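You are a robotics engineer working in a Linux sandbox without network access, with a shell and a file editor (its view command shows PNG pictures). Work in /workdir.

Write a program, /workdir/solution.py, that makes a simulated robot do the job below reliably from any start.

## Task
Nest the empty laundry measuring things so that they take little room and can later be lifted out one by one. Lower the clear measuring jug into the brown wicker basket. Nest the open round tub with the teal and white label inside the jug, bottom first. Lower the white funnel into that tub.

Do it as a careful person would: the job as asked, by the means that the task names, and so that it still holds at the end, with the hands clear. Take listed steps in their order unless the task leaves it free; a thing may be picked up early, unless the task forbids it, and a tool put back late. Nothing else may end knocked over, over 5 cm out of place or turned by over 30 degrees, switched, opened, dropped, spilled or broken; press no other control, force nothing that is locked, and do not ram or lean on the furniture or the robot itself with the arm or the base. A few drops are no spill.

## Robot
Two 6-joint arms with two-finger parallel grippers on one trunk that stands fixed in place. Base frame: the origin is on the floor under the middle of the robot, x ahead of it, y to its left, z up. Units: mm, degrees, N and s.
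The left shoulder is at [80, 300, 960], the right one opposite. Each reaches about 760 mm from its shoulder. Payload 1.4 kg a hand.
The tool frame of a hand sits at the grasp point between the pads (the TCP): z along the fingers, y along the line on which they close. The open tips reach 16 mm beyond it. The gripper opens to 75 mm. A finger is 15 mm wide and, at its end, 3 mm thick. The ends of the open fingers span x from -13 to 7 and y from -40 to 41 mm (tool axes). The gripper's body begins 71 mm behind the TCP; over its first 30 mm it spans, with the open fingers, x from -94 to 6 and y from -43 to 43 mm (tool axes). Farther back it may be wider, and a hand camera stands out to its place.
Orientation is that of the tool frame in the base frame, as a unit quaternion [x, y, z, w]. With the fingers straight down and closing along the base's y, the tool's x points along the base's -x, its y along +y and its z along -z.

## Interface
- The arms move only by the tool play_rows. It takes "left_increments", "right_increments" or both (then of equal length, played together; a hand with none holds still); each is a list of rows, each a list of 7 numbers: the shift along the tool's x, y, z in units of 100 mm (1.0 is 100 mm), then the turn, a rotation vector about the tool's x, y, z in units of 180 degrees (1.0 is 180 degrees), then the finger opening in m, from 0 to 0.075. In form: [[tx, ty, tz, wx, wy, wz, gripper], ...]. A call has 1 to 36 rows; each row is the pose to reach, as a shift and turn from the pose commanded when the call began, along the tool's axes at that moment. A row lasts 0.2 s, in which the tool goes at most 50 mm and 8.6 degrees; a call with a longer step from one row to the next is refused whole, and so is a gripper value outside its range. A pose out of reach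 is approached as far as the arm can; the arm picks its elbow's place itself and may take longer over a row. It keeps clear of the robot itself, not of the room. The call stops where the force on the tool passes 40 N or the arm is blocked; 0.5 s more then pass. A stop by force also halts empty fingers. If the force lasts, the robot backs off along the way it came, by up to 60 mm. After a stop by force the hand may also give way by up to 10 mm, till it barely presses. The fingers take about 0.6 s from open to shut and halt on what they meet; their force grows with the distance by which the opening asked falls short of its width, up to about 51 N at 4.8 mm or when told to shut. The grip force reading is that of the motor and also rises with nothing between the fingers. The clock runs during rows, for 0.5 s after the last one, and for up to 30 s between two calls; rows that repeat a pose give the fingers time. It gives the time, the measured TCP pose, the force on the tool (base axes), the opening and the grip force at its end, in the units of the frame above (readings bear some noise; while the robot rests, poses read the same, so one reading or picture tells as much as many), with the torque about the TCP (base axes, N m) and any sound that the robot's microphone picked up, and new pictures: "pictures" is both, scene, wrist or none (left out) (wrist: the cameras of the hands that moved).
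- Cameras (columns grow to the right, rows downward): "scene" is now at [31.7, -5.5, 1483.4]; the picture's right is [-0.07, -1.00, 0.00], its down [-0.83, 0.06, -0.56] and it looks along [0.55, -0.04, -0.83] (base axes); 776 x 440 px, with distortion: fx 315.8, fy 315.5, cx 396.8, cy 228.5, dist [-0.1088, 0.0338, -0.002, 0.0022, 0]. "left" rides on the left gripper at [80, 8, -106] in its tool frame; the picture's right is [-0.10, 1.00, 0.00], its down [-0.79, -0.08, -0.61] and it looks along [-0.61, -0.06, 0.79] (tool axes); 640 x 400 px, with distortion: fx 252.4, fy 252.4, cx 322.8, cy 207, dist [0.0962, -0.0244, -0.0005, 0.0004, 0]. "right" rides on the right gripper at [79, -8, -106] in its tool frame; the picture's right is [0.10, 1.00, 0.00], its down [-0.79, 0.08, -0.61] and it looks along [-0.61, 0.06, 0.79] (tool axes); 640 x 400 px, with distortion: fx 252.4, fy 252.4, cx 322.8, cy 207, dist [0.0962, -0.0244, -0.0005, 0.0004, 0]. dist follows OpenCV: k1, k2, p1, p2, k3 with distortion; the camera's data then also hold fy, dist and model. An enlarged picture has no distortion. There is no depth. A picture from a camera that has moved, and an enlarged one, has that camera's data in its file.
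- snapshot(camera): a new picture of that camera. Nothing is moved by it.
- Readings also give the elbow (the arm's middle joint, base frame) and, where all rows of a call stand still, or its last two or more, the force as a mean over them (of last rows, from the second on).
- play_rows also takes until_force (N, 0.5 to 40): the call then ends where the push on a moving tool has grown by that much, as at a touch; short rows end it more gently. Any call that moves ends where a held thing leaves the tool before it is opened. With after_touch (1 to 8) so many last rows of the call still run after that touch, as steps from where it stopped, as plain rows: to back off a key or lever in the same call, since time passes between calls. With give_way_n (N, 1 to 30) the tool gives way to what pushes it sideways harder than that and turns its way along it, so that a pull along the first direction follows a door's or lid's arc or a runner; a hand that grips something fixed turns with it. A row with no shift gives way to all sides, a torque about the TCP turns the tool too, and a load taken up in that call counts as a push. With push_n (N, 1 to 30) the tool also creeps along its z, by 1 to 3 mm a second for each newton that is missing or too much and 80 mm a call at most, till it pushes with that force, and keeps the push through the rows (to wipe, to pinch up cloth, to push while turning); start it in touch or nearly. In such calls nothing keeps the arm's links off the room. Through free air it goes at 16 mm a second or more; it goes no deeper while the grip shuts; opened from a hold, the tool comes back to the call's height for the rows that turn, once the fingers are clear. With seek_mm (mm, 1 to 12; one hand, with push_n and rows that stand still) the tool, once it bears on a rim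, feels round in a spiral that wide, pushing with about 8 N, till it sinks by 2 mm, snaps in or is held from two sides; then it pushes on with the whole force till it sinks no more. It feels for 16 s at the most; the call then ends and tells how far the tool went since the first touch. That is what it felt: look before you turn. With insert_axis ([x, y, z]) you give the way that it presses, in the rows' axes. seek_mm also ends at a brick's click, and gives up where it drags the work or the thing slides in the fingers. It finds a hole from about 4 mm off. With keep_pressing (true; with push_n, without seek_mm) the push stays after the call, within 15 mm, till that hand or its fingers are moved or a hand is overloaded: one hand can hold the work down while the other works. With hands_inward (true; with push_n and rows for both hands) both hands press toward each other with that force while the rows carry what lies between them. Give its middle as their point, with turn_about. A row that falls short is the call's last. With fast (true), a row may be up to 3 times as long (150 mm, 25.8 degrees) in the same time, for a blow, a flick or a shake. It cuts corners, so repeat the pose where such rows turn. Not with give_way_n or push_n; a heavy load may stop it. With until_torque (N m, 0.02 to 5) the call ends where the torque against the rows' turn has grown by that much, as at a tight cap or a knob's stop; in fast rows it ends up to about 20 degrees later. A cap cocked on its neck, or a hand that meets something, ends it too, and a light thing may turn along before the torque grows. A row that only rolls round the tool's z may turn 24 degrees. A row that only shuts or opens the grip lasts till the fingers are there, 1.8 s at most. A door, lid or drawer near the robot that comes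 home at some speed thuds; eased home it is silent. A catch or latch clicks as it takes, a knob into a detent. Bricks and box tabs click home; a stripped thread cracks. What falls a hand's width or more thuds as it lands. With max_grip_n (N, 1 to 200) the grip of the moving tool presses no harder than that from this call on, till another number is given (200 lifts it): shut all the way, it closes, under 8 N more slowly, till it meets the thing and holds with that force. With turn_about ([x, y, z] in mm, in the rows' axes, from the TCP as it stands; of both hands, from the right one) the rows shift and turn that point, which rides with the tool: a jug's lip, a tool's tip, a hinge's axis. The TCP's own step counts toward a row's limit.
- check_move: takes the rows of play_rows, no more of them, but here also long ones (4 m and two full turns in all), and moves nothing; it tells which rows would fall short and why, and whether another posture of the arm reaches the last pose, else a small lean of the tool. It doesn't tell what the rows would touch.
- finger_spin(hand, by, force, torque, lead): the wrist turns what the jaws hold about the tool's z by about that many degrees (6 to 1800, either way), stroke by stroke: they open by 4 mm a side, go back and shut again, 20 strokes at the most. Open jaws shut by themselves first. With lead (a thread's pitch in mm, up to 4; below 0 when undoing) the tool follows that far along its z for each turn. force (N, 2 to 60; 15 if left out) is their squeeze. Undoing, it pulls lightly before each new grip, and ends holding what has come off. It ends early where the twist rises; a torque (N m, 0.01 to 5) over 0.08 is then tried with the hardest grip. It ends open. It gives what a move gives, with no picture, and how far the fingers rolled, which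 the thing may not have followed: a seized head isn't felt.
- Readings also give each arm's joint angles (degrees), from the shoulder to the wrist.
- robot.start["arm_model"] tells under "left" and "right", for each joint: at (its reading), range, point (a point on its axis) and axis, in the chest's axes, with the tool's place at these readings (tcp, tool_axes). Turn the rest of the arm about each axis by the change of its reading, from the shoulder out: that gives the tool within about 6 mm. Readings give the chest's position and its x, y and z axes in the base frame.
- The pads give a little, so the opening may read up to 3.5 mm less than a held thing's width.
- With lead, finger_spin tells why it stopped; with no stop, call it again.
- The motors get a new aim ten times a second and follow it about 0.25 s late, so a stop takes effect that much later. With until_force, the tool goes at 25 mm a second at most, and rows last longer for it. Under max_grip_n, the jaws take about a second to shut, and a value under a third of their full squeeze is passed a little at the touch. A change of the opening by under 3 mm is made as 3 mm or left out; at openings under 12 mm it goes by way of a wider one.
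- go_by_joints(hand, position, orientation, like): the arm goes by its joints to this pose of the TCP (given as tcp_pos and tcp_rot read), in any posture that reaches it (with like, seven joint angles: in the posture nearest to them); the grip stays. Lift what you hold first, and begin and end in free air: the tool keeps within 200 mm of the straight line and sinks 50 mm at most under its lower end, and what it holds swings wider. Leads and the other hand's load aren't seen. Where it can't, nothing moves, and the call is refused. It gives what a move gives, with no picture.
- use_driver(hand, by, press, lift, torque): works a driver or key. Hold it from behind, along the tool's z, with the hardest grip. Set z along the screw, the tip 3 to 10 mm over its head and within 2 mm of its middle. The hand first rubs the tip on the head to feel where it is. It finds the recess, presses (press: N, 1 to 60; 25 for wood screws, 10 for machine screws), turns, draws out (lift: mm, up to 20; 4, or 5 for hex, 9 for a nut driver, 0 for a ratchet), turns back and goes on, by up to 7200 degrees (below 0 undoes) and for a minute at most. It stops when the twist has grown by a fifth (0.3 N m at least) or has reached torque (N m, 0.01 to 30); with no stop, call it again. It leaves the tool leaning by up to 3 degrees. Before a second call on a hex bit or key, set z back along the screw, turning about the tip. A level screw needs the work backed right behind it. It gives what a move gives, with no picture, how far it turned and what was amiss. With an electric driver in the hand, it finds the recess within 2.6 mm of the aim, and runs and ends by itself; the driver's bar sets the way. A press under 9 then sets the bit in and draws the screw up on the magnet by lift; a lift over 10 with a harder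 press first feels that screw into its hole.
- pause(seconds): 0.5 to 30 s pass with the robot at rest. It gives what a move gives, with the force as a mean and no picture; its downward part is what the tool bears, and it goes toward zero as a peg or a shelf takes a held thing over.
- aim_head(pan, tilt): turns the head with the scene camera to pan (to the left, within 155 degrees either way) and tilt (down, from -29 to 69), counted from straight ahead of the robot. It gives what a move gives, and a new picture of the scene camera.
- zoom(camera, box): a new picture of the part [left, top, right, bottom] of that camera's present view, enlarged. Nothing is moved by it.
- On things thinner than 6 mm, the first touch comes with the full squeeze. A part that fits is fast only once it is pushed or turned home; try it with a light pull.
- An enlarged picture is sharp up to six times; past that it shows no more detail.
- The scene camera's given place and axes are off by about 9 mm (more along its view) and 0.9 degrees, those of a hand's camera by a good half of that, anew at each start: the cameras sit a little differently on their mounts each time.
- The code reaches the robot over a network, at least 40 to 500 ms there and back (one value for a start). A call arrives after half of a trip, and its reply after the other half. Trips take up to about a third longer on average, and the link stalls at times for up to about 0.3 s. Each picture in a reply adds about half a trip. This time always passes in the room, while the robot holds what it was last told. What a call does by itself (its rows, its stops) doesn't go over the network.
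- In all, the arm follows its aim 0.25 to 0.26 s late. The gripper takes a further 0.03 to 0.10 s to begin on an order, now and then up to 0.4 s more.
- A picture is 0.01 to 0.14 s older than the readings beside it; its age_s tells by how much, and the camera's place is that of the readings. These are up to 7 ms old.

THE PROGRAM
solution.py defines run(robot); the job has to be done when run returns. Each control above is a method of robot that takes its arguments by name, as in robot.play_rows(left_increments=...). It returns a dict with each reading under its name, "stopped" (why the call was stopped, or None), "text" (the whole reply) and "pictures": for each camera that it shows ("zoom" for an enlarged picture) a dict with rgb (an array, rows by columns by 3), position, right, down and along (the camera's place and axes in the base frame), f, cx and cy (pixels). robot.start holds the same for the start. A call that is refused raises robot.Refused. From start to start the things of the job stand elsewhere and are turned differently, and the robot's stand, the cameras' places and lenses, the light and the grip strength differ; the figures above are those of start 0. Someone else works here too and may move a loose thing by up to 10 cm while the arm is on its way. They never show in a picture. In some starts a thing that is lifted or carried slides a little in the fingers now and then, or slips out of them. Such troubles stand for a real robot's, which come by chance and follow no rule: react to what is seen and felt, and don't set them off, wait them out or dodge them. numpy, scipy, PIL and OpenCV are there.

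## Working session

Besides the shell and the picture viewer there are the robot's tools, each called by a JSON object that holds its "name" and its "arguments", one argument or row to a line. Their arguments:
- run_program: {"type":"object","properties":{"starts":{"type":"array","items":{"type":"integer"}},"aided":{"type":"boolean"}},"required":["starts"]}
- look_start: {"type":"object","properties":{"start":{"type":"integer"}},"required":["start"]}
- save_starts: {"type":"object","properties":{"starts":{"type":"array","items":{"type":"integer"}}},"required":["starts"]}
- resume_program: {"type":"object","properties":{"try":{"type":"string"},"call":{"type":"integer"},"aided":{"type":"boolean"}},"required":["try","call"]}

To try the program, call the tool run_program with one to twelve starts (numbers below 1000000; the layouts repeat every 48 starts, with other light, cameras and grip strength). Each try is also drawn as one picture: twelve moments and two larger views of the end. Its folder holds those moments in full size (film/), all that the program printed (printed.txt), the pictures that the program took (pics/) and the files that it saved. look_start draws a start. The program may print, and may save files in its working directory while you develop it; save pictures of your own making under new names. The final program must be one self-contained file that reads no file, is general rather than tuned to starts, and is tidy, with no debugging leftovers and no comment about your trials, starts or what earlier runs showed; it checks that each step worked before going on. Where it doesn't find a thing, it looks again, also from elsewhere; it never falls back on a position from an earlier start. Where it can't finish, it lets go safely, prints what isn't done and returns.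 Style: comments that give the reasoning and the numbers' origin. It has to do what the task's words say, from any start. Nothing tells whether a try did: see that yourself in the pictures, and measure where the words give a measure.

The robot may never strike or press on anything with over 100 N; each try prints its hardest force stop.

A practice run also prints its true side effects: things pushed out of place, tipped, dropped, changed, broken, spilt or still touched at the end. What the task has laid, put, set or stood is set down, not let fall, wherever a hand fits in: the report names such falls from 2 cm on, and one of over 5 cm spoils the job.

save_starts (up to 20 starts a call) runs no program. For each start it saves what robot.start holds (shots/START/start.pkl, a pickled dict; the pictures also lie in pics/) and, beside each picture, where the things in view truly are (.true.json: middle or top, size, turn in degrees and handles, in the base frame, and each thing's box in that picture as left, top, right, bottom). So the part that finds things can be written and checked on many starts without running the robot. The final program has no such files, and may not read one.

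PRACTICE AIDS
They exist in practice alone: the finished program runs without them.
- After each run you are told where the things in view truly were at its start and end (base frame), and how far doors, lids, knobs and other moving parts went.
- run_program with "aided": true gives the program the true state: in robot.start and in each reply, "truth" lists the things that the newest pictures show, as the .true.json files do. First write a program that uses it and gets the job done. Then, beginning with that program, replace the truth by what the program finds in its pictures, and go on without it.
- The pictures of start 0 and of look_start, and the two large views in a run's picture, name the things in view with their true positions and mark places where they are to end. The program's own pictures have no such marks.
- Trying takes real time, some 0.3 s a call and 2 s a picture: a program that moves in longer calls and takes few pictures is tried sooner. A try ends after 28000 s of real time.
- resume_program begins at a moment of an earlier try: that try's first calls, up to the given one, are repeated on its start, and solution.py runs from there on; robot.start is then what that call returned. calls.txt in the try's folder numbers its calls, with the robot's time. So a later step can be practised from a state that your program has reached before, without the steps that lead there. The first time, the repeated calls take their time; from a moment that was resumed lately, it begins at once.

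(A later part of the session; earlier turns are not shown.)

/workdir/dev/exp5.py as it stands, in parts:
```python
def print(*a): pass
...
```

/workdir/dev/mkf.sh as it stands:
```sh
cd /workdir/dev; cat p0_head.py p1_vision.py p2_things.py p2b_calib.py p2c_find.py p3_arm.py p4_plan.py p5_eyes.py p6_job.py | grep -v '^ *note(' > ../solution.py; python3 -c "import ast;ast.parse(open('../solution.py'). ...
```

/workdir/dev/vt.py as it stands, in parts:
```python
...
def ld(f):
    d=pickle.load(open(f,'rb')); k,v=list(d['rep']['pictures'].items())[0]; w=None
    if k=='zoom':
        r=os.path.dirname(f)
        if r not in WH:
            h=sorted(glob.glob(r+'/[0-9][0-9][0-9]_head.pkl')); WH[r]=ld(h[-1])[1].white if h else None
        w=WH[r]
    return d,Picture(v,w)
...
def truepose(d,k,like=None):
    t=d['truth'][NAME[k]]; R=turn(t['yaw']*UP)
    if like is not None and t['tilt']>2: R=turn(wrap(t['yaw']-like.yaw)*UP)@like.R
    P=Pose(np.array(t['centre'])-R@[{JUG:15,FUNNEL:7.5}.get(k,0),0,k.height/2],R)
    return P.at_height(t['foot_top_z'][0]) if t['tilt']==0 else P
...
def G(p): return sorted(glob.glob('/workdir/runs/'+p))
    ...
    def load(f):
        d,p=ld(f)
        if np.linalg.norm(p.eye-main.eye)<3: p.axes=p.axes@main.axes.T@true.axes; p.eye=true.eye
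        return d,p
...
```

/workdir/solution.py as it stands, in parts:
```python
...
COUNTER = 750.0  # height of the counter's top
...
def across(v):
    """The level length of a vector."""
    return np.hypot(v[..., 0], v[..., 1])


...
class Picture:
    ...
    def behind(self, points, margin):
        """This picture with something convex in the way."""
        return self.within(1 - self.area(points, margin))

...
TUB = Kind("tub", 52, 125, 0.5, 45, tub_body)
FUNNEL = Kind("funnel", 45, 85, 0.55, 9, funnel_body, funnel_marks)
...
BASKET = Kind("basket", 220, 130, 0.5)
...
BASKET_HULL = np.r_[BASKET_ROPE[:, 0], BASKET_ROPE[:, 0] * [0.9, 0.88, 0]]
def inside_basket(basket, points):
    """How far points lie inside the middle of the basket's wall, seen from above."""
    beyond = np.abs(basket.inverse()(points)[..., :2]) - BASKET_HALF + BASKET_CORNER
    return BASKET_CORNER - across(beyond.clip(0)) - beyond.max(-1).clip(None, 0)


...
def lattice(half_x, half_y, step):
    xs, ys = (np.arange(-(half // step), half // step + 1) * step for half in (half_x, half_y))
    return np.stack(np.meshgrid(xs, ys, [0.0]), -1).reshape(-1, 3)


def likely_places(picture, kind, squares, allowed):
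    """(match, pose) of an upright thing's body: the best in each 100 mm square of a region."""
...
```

```bash
cd /workdir/dev; cat > t29.py <<'E'
from vt import *
n=0
for r in ('033_start147','020_start96','020_start147'):
  seen=set()
  for f in G(r+'/*_snapshot.pkl'):
    d=pickle.load(open(f,'rb')); cam=list(d['rep']['pictures'])[0]
    if cam=='scene' or cam in seen: continue
    seen.add(cam); d,p=ld(f); B=truepose(d,BASKET); p=p.behind(B(BASKET_HULL),8)
    for k in ((TUB,) if cam=='left' else (FUNNEL,)):
        T=truepose(d,k); L=likely_places(p,k,np.array([550,0,COUNTER])+lattice(200,700,100),lambda q: inside_basket(B,q)<-30)
        print(r,cam,k.name,T.p.round(),[(round(m,2),round(across(q.p-T.p))) for m,q in L[:3]])
E
python3 t29.py; sh mkf.sh; sed -n '/^# -* the arms/,/^# -* looking/p' ../solution.py
```

```text
020_start96 left tub [513. 313. 750.] [(np.float64(0.51), 208), (np.float64(0.45), 187), (np.float64(0.45), 11)]
020_start96 right funnel [ 578. -557.  750.] [(np.float64(0.35), 194), (np.float64(0.34), 149), (np.float64(0.24), 599)]
020_start147 left tub [ 85. 707.   0.] [(np.float64(0.47), 833), (np.float64(0.33), 894), (np.float64(0.33), 888)]
020_start147 right funnel [ 481. -386.  750.] [(np.float64(0.41), 450), (np.float64(0.39), 25), (np.float64(0.33), 17)]
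# ---------------------------------------------------------------- the arms

ROOTS = {"left": np.array([60.0, 300.0, 960.0]), "right": np.array([60.0, -300.0, 960.0])}  # on the first joints
EMPTY_HANDED = 15, 0  # a leaning: by how many degrees at most, and about a point how far under the TCP


def aimed(heading, pitch):
    """The tool's axes with the fingers closing level, square to the heading, and leaning
    toward it by pitch from straight down. Leaning is what gives these arms their reach."""
    return turn(times(heading, UP)) @ turn(times(-pitch, [0, 1, 0])) @ np.diag([-1.0, 1.0, -1.0])


def reach(root, tool):
    """How far a tool pose lies inside the arm's reach. The lengths are those of the arm model:
    the wrist's centre is fixed to the tool and lies in the arm's upright plane; from there it
    is 74 mm to the fifth joint, 252.3 to the elbow and 264 to the shoulder."""
    wrist = tool([-43.5, 0, -166.6]) - root
    fingers = tool.R[..., 2]
    way = (fingers * level(bearing(wrist))).sum(-1) + 1j * fingers[..., 2]
    span = across(wrist) - 20 + 1j * wrist[..., 2] - 74 * way / np.abs(way)
    cosine = (np.abs(span) ** 2 + 252.3 ** 2 - 264 ** 2) / (2 * 252.3 * np.abs(span))
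    fifth = wrap(np.degrees(np.angle(span / way) - np.arccos(cosine.clip(-1, 1))) - 13.7)
    # The fifth joint ends at 88 degrees either way; a degree of it is about 4 mm at the tool.
    return np.minimum(516.3 - np.abs(span), 4 * (88 - np.abs(fifth)))


def raised(root, tool, z, leaning=EMPTY_HANDED):
    """A tool pose moved straight up to a height. Reach shrinks with height, so where it must
    the hand leans farther outward; a degree gains it about 4 mm."""
    most, pivot = leaning
    high = tool.at_height(z)
    angle = ((np.minimum(reach(root, tool), 25) - reach(root, high)) / 4).clip(0, most)
    return high.turned(times(angle, level(bearing(tool.p - root) - 90)), high.p - pivot * UP).at_height(z)


def finger_points(opening):
    """The fingers' outer edges in the tool's frame. Each is a plate with a straight edge at
    x = 7 and a slanted one, and a rib that thickens from the 3 mm of its tip."""
    slanted = ((16, -8), (8, -14), (0, -20), (-10, -28), (-20, -37), (-30, -48), (-40, -60), (-55, -90))
    return np.array([(x, side * (opening / 2 + thick), z) for z, edge in slanted for side in (-1, 1)
                     for x, thick in ((7, 3 + 0.3 * (16 - z)), (edge, 3))])


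# The hand's camera, its stalk and the gripper's body, as balls: x, y, z, radius.
BULK = np.array([(80, 0, -113, 20), (50, 0, -113, 12), (20, 0, -113, 12), (-44, 0, -120, 50)])


class Arm:
    """The joints are soft and sticky, so the tool rests some millimetres off its command.
    Every move is therefore counted from where the tool has been read to be."""

    def __init__(self, robot, hand):
        self.robot, self.hand, self.root = robot, hand, ROOTS[hand]
        self.opening = 75
        self.read(robot.start)

    def read(self, reply):
        def reading(name):
            return np.array(reply[f"{self.hand}_{name}"], float)
        self.pose = Pose(reading("tcp_pos"), Rotation.from_quat(reading("tcp_rot")).as_matrix())
        self.elbow, self.gap, self.support = reading("elbow"), reading("opening"), reading("force")[2]
        self.stopped = reply["stopped"]

    @property
    def holds(self):
        """Shut on nothing, the fingers read under 1 mm; the thinnest wall reads as 3 mm."""
        return self.opening == 0 and self.gap > 1.5

    def play(self, rows):
        self.read(self.robot.play_rows(**{f"{self.hand}_increments": rows}))

    def move(self, target, opening=None):
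        """Go straight to a pose, easing in and out, at up to 45 mm and 8 degrees a row, and at
        about half of that speed while something is held."""
        self.opening = self.opening if opening is None else opening
        step = self.pose.inverse() * target
        shift, twist = step.p, turn_vector(step.R)
        pace = 25 if self.holds else 45
        count = min(int(1.5 * max(np.linalg.norm(shift) / pace, np.linalg.norm(twist) / 8)) + 2, 36)
        t = np.arange(1, count + 1) / count
        self.play([[*(part * shift / 100).tolist(), *(part * twist / 180).tolist(), self.opening / 1000]
                   for part in t * t * (3 - 2 * t)])

    def settle(self, target, opening=None, within=3.0):
        """Go to a pose and make up for what friction has kept back."""
        for _ in range(3):
            self.move(target, opening)
            if self.stopped or np.linalg.norm(target.p - self.pose.p) < within:
                break

    def set_fingers(self, opening):
        self.opening = opening
        self.play([[0, 0, 0, 0, 0, 0, opening / 1000]] * 2)

    def feel_down(self, target, overshoot=0, leaning=EMPTY_HANDED):
        """Sink to a pose, and overshoot below it, in steps of 8 mm. Stop where something bears
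        the hand: the tool stalls and the force rises, by about 0.85 N for each millimetre that
        is kept back. Returns how far above the pose the tool has ended."""
        bottom, free, stalls = target.p[2] - overshoot, [], 0
        while self.pose.p[2] > bottom + 2 and not self.stopped:
            before = self.pose.p[2]
            self.move(raised(self.root, target, max(before - 8, bottom - 1), leaning))
            if before - self.pose.p[2] > 3:
                free, stalls = free + [self.support], 0
                continue
            stalls += 1
            # Friction alone reads as up to 3 N on the way down.
            if self.support > (np.median(free) if free else 3) + 6 or stalls > 5:
                self.move(self.pose.shifted(7 * UP))  # takes the push off, and no more
                break
        return self.pose.p[2] - target.p[2]

    def hiding(self, picture):
        """The picture with this arm in the way: the fingers, the camera and its stalk, the
        gripper's body, the wrist and the forearm."""
        parts = [(finger_points(self.gap), 4), (BULK[:1, :3], 22), (BULK[:3, :3], 9),
                 (np.array([(x, y, -85) for x in (-85, -3) for y in (-35, 35)] + [(-44, 0, -240)]), 25)]
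        for points, margin in parts:
            picture = picture.behind(self.pose(points), margin)
        return picture.behind(np.array([self.pose([-44, 0, -220]), self.elbow]), 55)

    def park(self):
        """Fold the arm out to its side, where it hides nothing from the head camera."""
        heading = np.sign(self.root[1]) * 50
        self.move(Pose(self.root + 160 * level(heading), aimed(heading, 10)), 20)

    def withdraw(self):
        """Go straight up till the fingers clear every rim, and park."""
        self.settle(raised(self.root, self.pose, max(self.pose.p[2], 975)), within=8)
        self.park()


# ---------------------------------------------------------------- planning

def least(values):
    return values.min(-1, keepdims=True)


def bulk_room(tool, distance):
    return least(distance(tool(BULK[:, :3])) - BULK[:, 3])


def room(tool, opening, distance):
    """The least distance of the whole hand from something."""
    return np.minimum(least(distance(tool(finger_points(opening)))), bulk_room(tool, distance))


def from_things(basket, cups):
    """The distance of points from the counter, the basket's wall and upright round things,
    each given as (pose, radius, height)."""
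    def distance(points):
        z = points[..., 2]
        wall = np.maximum(np.abs(inside_basket(basket, points)) - BASKET_WALL, z - COUNTER - BASKET.height)
        return np.min([z - COUNTER, wall] + [np.maximum(across(points - pose.p) - radius, z - pose.p[2] - height)
                                             for pose, radius, height in cups], axis=0)
    return distance


def best_plan(weigh, *ranges):
    """Choose a plan's free numbers from their ranges. weigh gives a cost and a list of
    (margin, margin wanted). The ranges are sampled at random, then ever closer round the best
    samples. Returns the numbers, their cost and their least margin."""
    low, high = np.array(ranges, float).T
    chance = np.random.default_rng(0)
    samples = chance.uniform(low, high, (8000, len(low)))
    for spread in (0.1, 0.05, 0.02, 0.01, 0):
        cost, margins = weigh(*samples.T[..., None])
        for margin, wanted in margins:
            cost = cost + 10 * (1 - margin / wanted).clip(0) ** 2
        order = np.argsort(cost[:, 0])[:40]
        best = samples[order[0]], cost[order[0], 0], min(margin[order[0], 0] for margin, _ in margins)
        scatter = spread * (high - low) * chance.normal(size=(40, 40, len(low)))
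        scatter[0] = 0
        samples = (samples[order] + scatter).reshape(-1, len(low)).clip(low, high)
    return best


def heading_of(tool):
    return bearing(tool.R[..., 1]) - 90


def in_sight(tool, point):
    """How far the gripper's body and the wrist keep off the head camera's line to a point."""
    line = (point - HEAD) / np.linalg.norm(point - HEAD, axis=-1, keepdims=True)
    return least(np.linalg.norm(np.cross(tool([(-44, 0, -110), (-44, 0, -200)]) - HEAD, line), axis=-1) - 55)


class Move:
    """A plan for one arm to take a thing and to put it where it belongs. `grip_at` and `end_at`
    turn free numbers, from the ranges `grips` and `ends`, into a tool pose, a cost and margins.
    A swing is the angle from the arm's own bearing to the hand's heading. `held` is the thing's
    pose in the tool's frame. The margins wanted cover the hand's error of about 10 mm.

    The fingers come with `opening`, read within `gaps` when shut on the thing, and let go with
    `release`. While it is high up, the thing may be tipped about its foot by `leaning`, for the
    sake of reach. The hand feels down to `overshoot` under the planned end, and lets go only
    if the thing's foot is then within `allowance` of the height `rest` at which it will stay."""
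    allowance = 47  # nothing is to fall by 50 mm, and heights are known to 3 mm

    def __init__(self, arm, poses):
        self.arm, self.root, self.thing = arm, arm.root, poses[self.kind]
        self.among(poses)
        numbers, self.cost, self.margin = best_plan(self.weighed, *self.grips, *self.ends)
        self.grip, self.numbers = self.grip_at(*numbers[:3])[0], numbers[3:]
        self.lifted = self.over(self.grip)

    def among(self, poses):
        self.poses = poses
        self.others = from_things(poses[BASKET], [(pose, kind.radius + 3, kind.height) for kind, pose in poses.items()
                                                  if kind not in (BASKET, self.kind)])

    def weighed(self, *numbers):
        """A grip is only as good as the way of putting the thing down that it allows."""
        grip, cost, margins = self.grip_at(*numbers[:3])
        held = grip.inverse() * self.thing
        end_cost, end_margins = self.weighed_end(held, *numbers[3:])
        lifted = self.over(grip)
        cost = cost + end_cost + (numbers[0] / 60) ** 2 + ((lifted.tilt - grip.tilt) / 25) ** 2
        return cost, margins + end_margins + [
            (reach(self.root, grip), 25), (reach(self.root, lifted), 20), (room(grip, self.opening, self.others), 12)]

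    def weighed_end(self, held, *numbers):
        end, cost, margins = self.end_at(held, *numbers)
        beside = self.beside(end)
        hidden = (self.kind.radius - in_sight(beside, (beside * held)([0, 0, self.kind.height / 2]))).clip(0)
        cost = cost + (numbers[0] / 60) ** 2 + (hidden / 25) ** 2 + ((beside.tilt - end.tilt) / 25) ** 2
        return cost, margins + [
            (reach(self.root, end), 25), (reach(self.root, self.over(end)), 20), (reach(self.root, beside), 20)]

    def end(self, held):
        """The tool's pose at which to let go. The plan is changed only if it has lost its room,
        and then as little as will do."""
        def weigh(*numbers):
            cost, margins = self.weighed_end(held, *numbers)
            return cost + sum(((new - old) / 20) ** 2 for new, old in zip(numbers, self.numbers)), margins

        if min(margin.min() for margin, _ in weigh(*self.numbers[:, None, None])[1]) < min(self.margin, 0) - 2:
            self.numbers, _, margin = best_plan(weigh, *self.ends)
            if margin < -10:
                raise Setback(f"the {self.kind.name} can't be brought into the {self.into.name} as it is held")
        return self.end_at(held, *self.numbers)[0]

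    def over(self, tool):
        """This pose at the height at which the thing passes 10 mm over the highest rim, even
        if it has slid to the fingertips."""
        return raised(self.root, tool, self.highest_rim + 10 + self.kind.height + 16, self.leaning)

    def beside(self, end):
        """Where the head camera sees both the held thing and the place that it is to go."""
        return self.over(end).shifted([0, np.sign(self.root[1]) * 90, 0])

    def standing(self, held, spot, swing):
        """The held thing upright at spot, turned so as to give the hand this swing."""
        return Pose.upright(spot, bearing(spot - self.root) + swing - heading_of(held.inverse()))


class CupMove(Move):
    """The jug and the tub are too wide for the gripper, so they are pinched by the wall."""
    grips = (-60, 60), (-1, 1), (15, 60)  # swing, left or right, pitch
    opening = 44  # leaves 20 mm on either side of the wall
    gaps = 1.5, 14  # the wall is 3 mm thick, and curves by up to 10 mm across the flat fingers

    def pinch(self, swing, side, pitch):
        """The fingers close along a radius and can only lean along the rim, so they take it
        on the left or the right, `depth` along the fingers under the rim. The hand is rolled
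        by the wall's `slope`, which leaves the cup hanging upright."""
        heading = bearing(self.thing.p - self.root) + swing
        side = np.where(side < 0, -1, 1)
        rim = self.thing.p + times(side * (self.kind.radius - 2), level(heading + 90)) + self.kind.height * UP
        # The deeper the pinch, the farther the cup can slide before it is lost. The flat fingers
        # then cross the rim in a chord of 50 mm, whose middle falls back as they lean.
        point = rim - times(self.depth * np.cos(np.radians(pitch)), UP) + times((pitch - 27) / 2, level(heading))
        return Pose(point, turn(times(-side * self.slope, level(heading))) @ aimed(heading, pitch))


class JugMove(CupMove):
    kind, into = JUG, BASKET
    depth, slope = 35, 4.0
    leaning = 12, 115
    release, overshoot = CupMove.opening, 15  # it is lowered till it stands
    rest = COUNTER + BASKET_FLOOR
    allowance = JUG.slide + 10  # it stands even if it has slid unseen; the basket's rim is 120 mm higher
    highest_rim = COUNTER + BASKET.height
    ends = (-50, 50), (-100, 100), (-45, 45)  # swing, place along and across the basket

    def grip_at(self, swing, side, pitch):
        tool = self.pinch(swing, side, pitch)
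        # The handle takes up the first 35 degrees of the rim either way, fingers included,
        # and the spout the last 52. A degree is a millimetre there.
        angle = np.abs(wrap(heading_of(tool) + np.copysign(90, side) - self.thing.yaw))
        return tool, ((pitch - 28) / 25) ** 2, [(angle - 35, 20), (128 - angle, 15)]

    def end_at(self, held, swing, along, aside):
        basket = self.poses[BASKET]
        spot = basket(np.stack([along, aside, 0 * along + BASKET_FLOOR], -1))
        jug = self.standing(held, spot, swing)
        tool = jug * held.inverse()
        footprint = np.r_[JUG.radius * level(np.arange(0, 360, 30.0)), [(102, -12, 0), (102, 12, 0)]]
        free = least(inside_basket(basket, jug(footprint))) - BASKET_WALL
        # Both arms have to work here later, and do so best within 500 mm of their roots.
        far = sum(((across(spot - root) - 500).clip(0) / 50) ** 2 for root in ROOTS.values())
        return tool, far + (along / 120) ** 2, [(free, 25), (room(tool, self.opening, self.others), 12)]


class TubMove(CupMove):
    kind, into = TUB, JUG
    # There is no room for a finger between the nested walls, so the tub goes the last 30 mm by
    # itself, guided by the jug. A deeper pinch would make that more.
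    depth, slope = 28, 2.7
    release, overshoot = 12, 0
    rest = JugMove.rest + JUG_FOOT
    leaning = 0, 0  # it must go in straight
    highest_rim = JugMove.rest + JUG.height
    ends = ((-50, 50),)  # swing

    def grip_at(self, swing, side, pitch):
        return self.pinch(swing, side, pitch), ((pitch - 28) / 25) ** 2, []

    def end_at(self, held, swing):
        jug = self.poses[JUG]
        tub = self.standing(held, jug.p + JUG_FOOT * UP, swing)
        tool = tub * held.inverse()
        # The gap round the tub is 5 mm. Setting the tub 3 mm off centre makes room for the outer
        # finger, which thickens so fast that the TCP can go no more than 6 mm under the jug's rim.
        tool = tool.shifted(3 * level(bearing(tub.p - tool.p)))
        tool = tool.at_height(np.maximum(tool.p[..., 2], jug.p[2] + JUG.height - 6))
        return tool, 0, [(room(tool, 12, from_things(self.poses[BASKET], [])), 12)]


class FunnelMove(Move):
    """The funnel stands on its mouth and is taken by the spout. With its tab it is 91 mm long,
    and the tub narrows from 100 to 88 mm: level, it would wedge half way down. It goes in
    tipped by 22 degrees toward the tab, which shortens it to 85 mm, and ends loose on the floor."""
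    kind, into = FUNNEL, TUB
    opening, gaps = 60, (10, 21)  # the spout is 12 to 17 mm thick
    release, overshoot = 26, 10  # wider, the fingers would bear on the tub's rim
    leaning = 15, 75
    rest = TubMove.rest + 2 + 20  # the tub's floor, and how far the tipped tab hangs under the mouth's middle
    highest_rim = TubMove.highest_rim
    grips = (-70, 70), (-1, 1), (12, 64)  # swing, unused, pitch
    ends = (-60, 60), (-15, 15), (0, 42)  # swing, tip across the tab, height over the tub's floor

    def grip_at(self, swing, _, pitch):
        heading = bearing(self.thing.p - self.root) + swing
        # The pads are wider behind the TCP, so the spout is taken 3 mm behind it.
        point = self.thing.p + 3 * level(heading) + 75 * UP
        return Pose(point, aimed(heading, pitch)), ((pitch - 35) / 40) ** 2, []

    def end_at(self, held, swing, aside, height):
        tub, jug = self.poses[TUB], self.poses[JUG]
        tip = turn(np.stack([aside, 0 * aside + 22, 0 * aside], -1))
        # Set back by 7 mm, mouth and tab together are centred in the tub.
        upright = self.standing(held, tub.at_height(self.rest + height).p, swing)
        tool = upright * Pose([-7, 0, 0], tip) * held.inverse()
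        # A point of the fingers is free if it is within a rim or above it.
        fingers = tool(finger_points(18))
        mouths = [(least(np.maximum(kind.radius - 2 - across(offset), offset[..., 2] - kind.height)), 3)
                  for offset, kind in ((fingers - tub.p, TUB), (fingers - jug.p, JUG))]
        return tool, (height / 15) ** 2 + (aside / 15) ** 2, mouths + [(bulk_room(tool, self.others), 10)]


# ---------------------------------------------------------------- looking
```

```bash
cd /workdir/dev; ls; wc -l p*.py ../solution.py; ls ../runs | tail -5
```

```text
an.py
bak1
base.py
ed.py
exp1.py
exp2.py
exp3.py
exp4.py
exp5.py
exp6.py
exp7.py
exp8.py
exp9.py
good_016.py
good_034.py
good_035.py
hook.py
kin.py
lg.py
mk.sh
mkf.sh
mkx.sh
mont.py
old_p1.py
old_p4.py
old_p5.py
old_p6.py
ov.py
p0_head.py
p1_vision.py
p2_things.py
p2b_calib.py
p2c_find.py
p3_arm.py
p4_plan.py
p5_eyes.py
p6_job.py
reach.py
scenes.pkl
stub.py
t1.py
t10.py
t11.py
t12.py
t13.py
t14.py
t15.py
t16.py
t17.py
t18.py
t19.py
t2.py
t20.py
t21.py
t22.py
t23.py
t24.py
t25.py
t26.py
t27.py
t28.py
t29.py
t3.py
t4.py
t5.py
t6.py
t7.py
t8.py
t9.py
vt.py
    17 p0_head.py
   262 p1_vision.py
    90 p2_things.py
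    44 p2b_calib.py
   163 p2c_find.py
   132 p3_arm.py
   229 p4_plan.py
   167 p5_eyes.py
   166 p6_job.py
  1250 ../solution.py
  2520 total
035_start211
035_start215
035_start217
035_start219
035_start221
```

```bash
cd /workdir/dev; cat p5_eyes.py
```

```text
# ---------------------------------------------------------------- looking
# Where things are is kept in a dict of poses by kind. Each limit on a match lies between what
# the thing gives when it is there and what wicker, tiles and cloth give by chance.

def in_basket(poses, kind):
    return kind in poses and inside_basket(poses[BASKET], poses[kind].p) > 0


def nested(poses, kind):
    """Whether a thing is where the job wants it. Side by side, two would be twice as far apart."""
    if kind is JUG:
        return in_basket(poses, JUG)
    outer = JUG if kind is TUB else TUB
    return nested(poses, outer) and kind in poses and across(poses[kind].p - poses[outer].p) < 45


class Eyes:
    """The head camera, helped by those of the hands where it misses something."""
    TILT = 55  # shows the counter from its near edge to beyond the arms' reach

    def __init__(self, robot, arms):
        self.robot, self.arms, self.found_in = robot, arms, {}
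        self.error = np.zeros(6)
        turns = (-35, 40), (35, 40), (0, 20), (0, self.TILT)
        self.error = mount_error([self.aim(pan, tilt) for pan, tilt in turns])

    def aim(self, pan, tilt=TILT):
        self.told = Picture(self.robot.aim_head(pan=pan, tilt=tilt)["pictures"]["scene"])
        return self.past_arms(self.told.remounted(self.error))

    def past_arms(self, picture):
        for arm in self.arms:
            picture = arm.hiding(picture)
        return picture

    def close_up(self, point, half):
        """An enlarged picture of what lies within half (mm) of a point."""
        true = self.told.remounted(self.error)
        size, reach_px = np.array([true.width, true.height]), half * true.scale(point)
        middle = true.project(point).clip(0, size)
        box = np.r_[middle - reach_px, middle + reach_px].clip(0, np.tile(size, 2))
        reply = self.robot.zoom(camera="scene", box=box.astype(int).tolist())
        picture = Picture(reply["pictures"]["zoom"], self.told.white)
        picture.eye, picture.axes = true.eye, picture.axes @ self.told.axes.T @ true.axes
        return self.past_arms(picture)

    def basket_view(self, basket):
        return self.close_up(basket.p + 90 * UP, 170)

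    def view_of(self, kind, pose, margin=45):
        return self.close_up(pose([0, 0, kind.height / 2]), margin + kind.height / 2)

    def hand_view(self, arm):
        """A picture of this arm's half of the counter, from its hand."""
        arm.move(Pose(arm.root + [220, 0, 40], aimed(0, 10)))
        picture = Picture(self.robot.snapshot(camera=arm.hand)["pictures"][arm.hand])
        arm.park()
        return picture

    def survey(self):
        """The poses of all the things that can be found. While one is missing it is looked for
        again, with the head turned to either side and then from the hands."""
        best = {}
        for pan, from_hands in ((0, False), (20, False), (-20, False), (0, True)):
            best = max(best, self.look_round(pan, from_hands), key=len)
            if len(best) == 4:
                break
        if pan:
            self.aim(0)
        return best

    def look_round(self, pan, from_hands):
        poses = self.basket_with_contents(pan)
        if not poses or len(poses) == 4:
            return poses
        if from_hands:
            # A hand camera may be some degrees off, which is 40 mm on the counter, so the head
            # still measures the place.
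            tiles, slack = [self.hand_view(arm) for arm in self.arms], 40
        else:
            tiles, slack = [self.close_up(np.array([510, y, COUNTER + 50]), 240) for y in (-330, 330)], 12
        for kind in (TUB, FUNNEL, JUG):  # the faintest last, when the others' places are ruled out
            if kind not in poses:
                self.look_on_counter(kind, poses, tiles, slack)
        return poses

    def basket_with_contents(self, pan=0):
        rough = basket_in(self.aim(pan), np.array([550, 0, COUNTER]), 180, 500)[0]
        view = self.basket_view(rough)
        basket, match = basket_in(view, rough.p, 24, 24)
        note('basket', basket, match)
        if match < BASKET.sure:
            return {}
        poses, inside = {BASKET: basket}, into_basket(view, basket)
        tub, match = standing_in(inside, TUB, basket)
        note('nested tub', tub, match)
        if match > TUB.sure and is_white_inside(inside, tub):
            poses[TUB], self.found_in[TUB] = tub, inside
            note('hole', None, spout_in(inside, tub))
            if spout_in(inside, tub) > FUNNEL.sure:
                poses[FUNNEL] = tub
            inside = inside.behind(tub(TUB.hull()), 3)
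            if FUNNEL not in poses:  # it may have missed the tub
                view = without_weave(inside, basket)
                funnel, match = standing_in(view, FUNNEL, basket)
                note('loose funnel', funnel, match)
                if match > 0.8 * FUNNEL.sure:
                    poses[FUNNEL], self.found_in[FUNNEL] = funnel, view
        self.found_in[JUG] = haze(inside, basket)
        jug, match = jug_in_basket(self.found_in[JUG], basket)
        note('nested jug', jug, match)
        if match > 0.85 * JUG.sure and (TUB not in poses or across(jug.p - tub.p) > 100):
            poses[JUG] = jug
        elif TUB in poses:
            poses[JUG] = tub.shifted(-JUG_FOOT * UP)  # round the tub, the jug hardly shows
        return poses

    def look_on_counter(self, kind, poses, tiles, slack):
        """Look closely at the two likeliest places in the tiles, and enter the thing if it is there."""
        hull = poses[BASKET](BASKET_HULL)

        def free(places):
            return np.all([across(places - pose.p) > 80 for other, pose in poses.items() if other is not BASKET]
                          + [inside_basket(poses[BASKET], places) < -30], axis=0)

        squares = np.array([550, 0, COUNTER]) + lattice(200, 700, 100)
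        places = [found for tile in tiles for found in likely_places(tile.behind(hull, 8), kind, squares, free)]
        for _, place in sorted(places, key=lambda one: -one[0])[:2]:
            view = self.view_of(kind, place, 33 + slack).behind(hull, 8)
            pose, match = settled(view, kind, place, slack)
            note('counter ' + kind.name, pose, match)
            if match > kind.sure:
                poses[kind], self.found_in[kind] = pose, view
                return

    def unmoved(self, kind, poses, carried=None):
        """Whether a thing is still where it was found. `carried` is (kind, pose) of a held thing."""
        pose, basket = poses[kind], poses[BASKET]
        view = self.basket_view(basket) if in_basket(poses, kind) else self.view_of(kind, pose)
        if carried:
            view = view.behind(carried[1](carried[0].hull()), 8)
        if kind is BASKET:
            now, match = basket_in(view, basket.p, 24, 24)
            note('unmoved basket', now, match)
            return match > 0.7 * BASKET.sure and across(now.p - basket.p) < 8
        if kind is JUG and in_basket(poses, JUG):
            view = haze(into_basket(view, basket), basket)
        if kind is FUNNEL and in_basket(poses, FUNNEL):
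            view = without_weave(view, basket)
        note('unmoved ' + kind.name, pose, still_there(self.found_in[kind], view, kind, pose))
        return still_there(self.found_in[kind], view, kind, pose) > 0.45

    def held(self, kind, expected, tool):
        """The pose of a held thing as it is seen, or as expected if it can't be made out."""
        pose, match = in_hand(self.view_of(kind, expected), kind, expected, tool)
        note('expected ' + kind.name, expected, 0)
        note('held ' + kind.name, pose, match)
        return pose if match > 0.4 else expected

    def came_along(self, kind, put, lifted):
        """Whether a thing shows better where the hand would have lifted it than where it was put."""
        view = self.close_up(put.p + kind.height * UP, 130)
        there, here = (sweep(view, kind.body, pose, lattice(12, 12, 2), 1.2).max() for pose in (put, lifted))
        note('along ' + kind.name, None, there, here)
        return here > max(there, 0.8 * kind.sure)
```

```bash
cd /workdir/dev; cat p6_job.py
```

```text
# ---------------------------------------------------------------- the job

class Setback(Exception):
    """A step did not work out; the job goes on from a fresh look at the counter."""


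class Impasse(Exception):
    """Going on would not help, or would do harm."""


class Job:
    def __init__(self, robot):
        self.arms = [Arm(robot, hand) for hand in ROOTS]
        for arm in self.arms:
            arm.move(Pose(arm.pose.p + 90 * UP, aimed(0, 15)))  # the hands start as low as the things' rims
            arm.park()
        self.eyes = Eyes(robot, self.arms)
        self.poses = {}

    def left_to_do(self):
        """Look at everything afresh. Returns the steps whose result does not show, in their order."""
        self.poses = self.eyes.survey()
        return [step for step in (JugMove, TubMove, FunnelMove) if not nested(self.poses, step.kind)]

    def transfer(self, step):
        """Move one thing to its place, with the arm that is better placed for it."""
        for kind in (BASKET, step.kind):
            if kind not in self.poses:
                raise Impasse(f"the {kind.name} can't be found")
        move = min((step(arm, self.poses) for arm in self.arms), key=lambda move: move.cost)
        note('plan', None, move.arm.hand, 180 - move.grip.tilt, move.margin, *move.numbers)
        if move.margin < -10:  # up to there, the hand's model errs on the safe side
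            raise Impasse(f"no hand can get at the {step.kind.name}")
        try:
            self.put(move, self.take(move))
        except Setback:
            self.set_back(move)
            move.arm.withdraw()
            raise
        move.arm.withdraw()

    def go(self, move, target, within=5, opening=None):
        """Move through free air, and see that it was free and that nothing was lost on the way."""
        arm = move.arm
        arm.settle(target, opening, within)
        self.check_hold(move)
        if arm.stopped:
            raise Setback(f"the {arm.hand} arm was stopped on its way")

    def check_hold(self, move):
        if move.arm.opening == 0 and not move.arm.holds:
            raise Setback(f"the {move.kind.name} has slipped out of the fingers")

    def take(self, move):
        """Grip the thing and lift it. Returns its pose in the tool's frame."""
        arm, name = move.arm, move.kind.name
        self.go(move, move.lifted, within=30, opening=move.opening)
        self.go(move, raised(arm.root, move.grip, move.thing.p[2] + move.kind.height + 40), within=3)
        if not self.eyes.unmoved(move.kind, self.poses):
            raise Setback(f"the {name} is no longer where it was seen")
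        short = arm.feel_down(move.grip)
        if short > 5:
            raise Setback(f"the fingers met something on their way to the {name}")
        arm.set_fingers(0)
        note('grip', None, short, arm.gap)
        if not move.gaps[0] < arm.gap < move.gaps[1]:
            arm.set_fingers(move.opening)
            raise Setback(f"the fingers did not shut on the {name} as they should")
        held = arm.pose.inverse() * move.thing
        self.go(move, move.lifted)
        return held

    def put(self, move, held):
        """Bring the held thing to its place. If that place has moved or is missed, look again."""
        arm = move.arm
        for _ in range(4):
            held = self.line_up(move, held)
            if self.eyes.unmoved(move.into, self.poses, (move.kind, arm.pose * held)) and self.lower(move, held):
                return self.let_go(move, held)
            note('AGAIN', None, 0)
            self.go(move, move.over(arm.pose))
            self.go(move, move.lifted, within=20)  # from there, the arm hides nothing of the basket
            self.poses.update(self.eyes.basket_with_contents())
            move.among(self.poses)
        raise Setback(f"the {move.kind.name} does not go into the {move.into.name}")

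    def line_up(self, move, held):
        """Bring the thing beside its place and see how it hangs, till the plan holds still."""
        arm = move.arm
        for looks in range(3):
            beside = move.beside(move.end(held))
            step = arm.pose.inverse() * beside
            # Over a short step, the errors of the hand's readings stay what they were.
            if looks and np.linalg.norm(step.p) < 25 and np.linalg.norm(turn_vector(step.R)) < 10:
                break
            self.go(move, beside)
            if move.kind is JUG:  # too faint to be measured so, and the basket has room to spare
                break
            held = arm.pose.inverse() * self.eyes.held(move.kind, arm.pose * held, arm.pose)
        return held

    def lower(self, move, held):
        """Lower the thing by feel. Returns whether it got down to its place."""
        arm, end = move.arm, move.end(held)
        self.go(move, move.over(end), within=3)
        note('over ' + move.kind.name, arm.pose * held, 0, fresh=1)
        arm.feel_down(end, move.overshoot, move.leaning)
        self.check_hold(move)
        note('down ' + move.kind.name, arm.pose * held, arm.pose.p[2] - end.p[2], *move.numbers, (arm.pose * held).p[2] - move.rest, fresh=1)
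        return (arm.pose * held).p[2] - move.rest < move.allowance

    def let_go(self, move, held):
        arm = move.arm
        if move.kind is not TUB:
            return arm.set_fingers(move.release)
        # The outer finger has no room to open, so the hand gives way toward the tub's middle.
        inward = level(bearing((arm.pose * held).p - arm.pose.p))
        opening = max(move.release, arm.gap + 6)
        arm.move(arm.pose.shifted(4 * inward), opening)
        arm.set_fingers(opening)
        note('free tub', arm.pose * held, arm.gap, fresh=1)
        # That finger is a wedge between tub and jug, and could lift both. Rolling the hand
        # inward about the fingertip takes it off both walls. A lift of 55 mm then shows whether
        # it is free, with the jug still deep in the basket if it is not.
        seated, low = self.poses[JUG].shifted(JUG_FOOT * UP), arm.pose
        for roll in (12, 20, 26):
            rolled = low.turned(roll * np.cross(UP, inward), low([0, 0, 16]) - opening / 2 * inward)
            arm.settle(rolled)
            arm.settle(rolled.shifted(55 * UP), within=6)
            if not self.eyes.came_along(TUB, seated, seated.shifted(arm.pose.p - rolled.p)):
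                return
            note('HANGS', None, 0)
        arm.settle(rolled)
        raise Impasse("the tub clings to the open fingers, so the hand stays where it is")

    def set_back(self, move):
        """Stand what the hand still holds where it was taken from, and open the fingers."""
        arm = move.arm
        if arm.holds:
            arm.settle(move.over(arm.pose), within=8)
            arm.settle(move.lifted)
            arm.feel_down(move.grip, 10, move.leaning)
        if arm.opening == 0:
            arm.set_fingers(move.opening)


def run(robot):
    job = Job(robot)
    steps = job.left_to_do()
    for _ in range(9):  # the three steps, and six more tries among them
        if not steps:
            break
        try:
            job.transfer(steps[0])
        except Setback as why:
            note('SETBACK', None, str(why))
            print(f"Looking again: {why}.")
        except Impasse as why:
            note('SETBACK', None, str(why))
            print(f"Giving up: {why}.")
            break
        steps = job.left_to_do()
    for step in steps:
        print(f"Not done: the {step.kind.name} is not seen in the {step.into.name}.")
```

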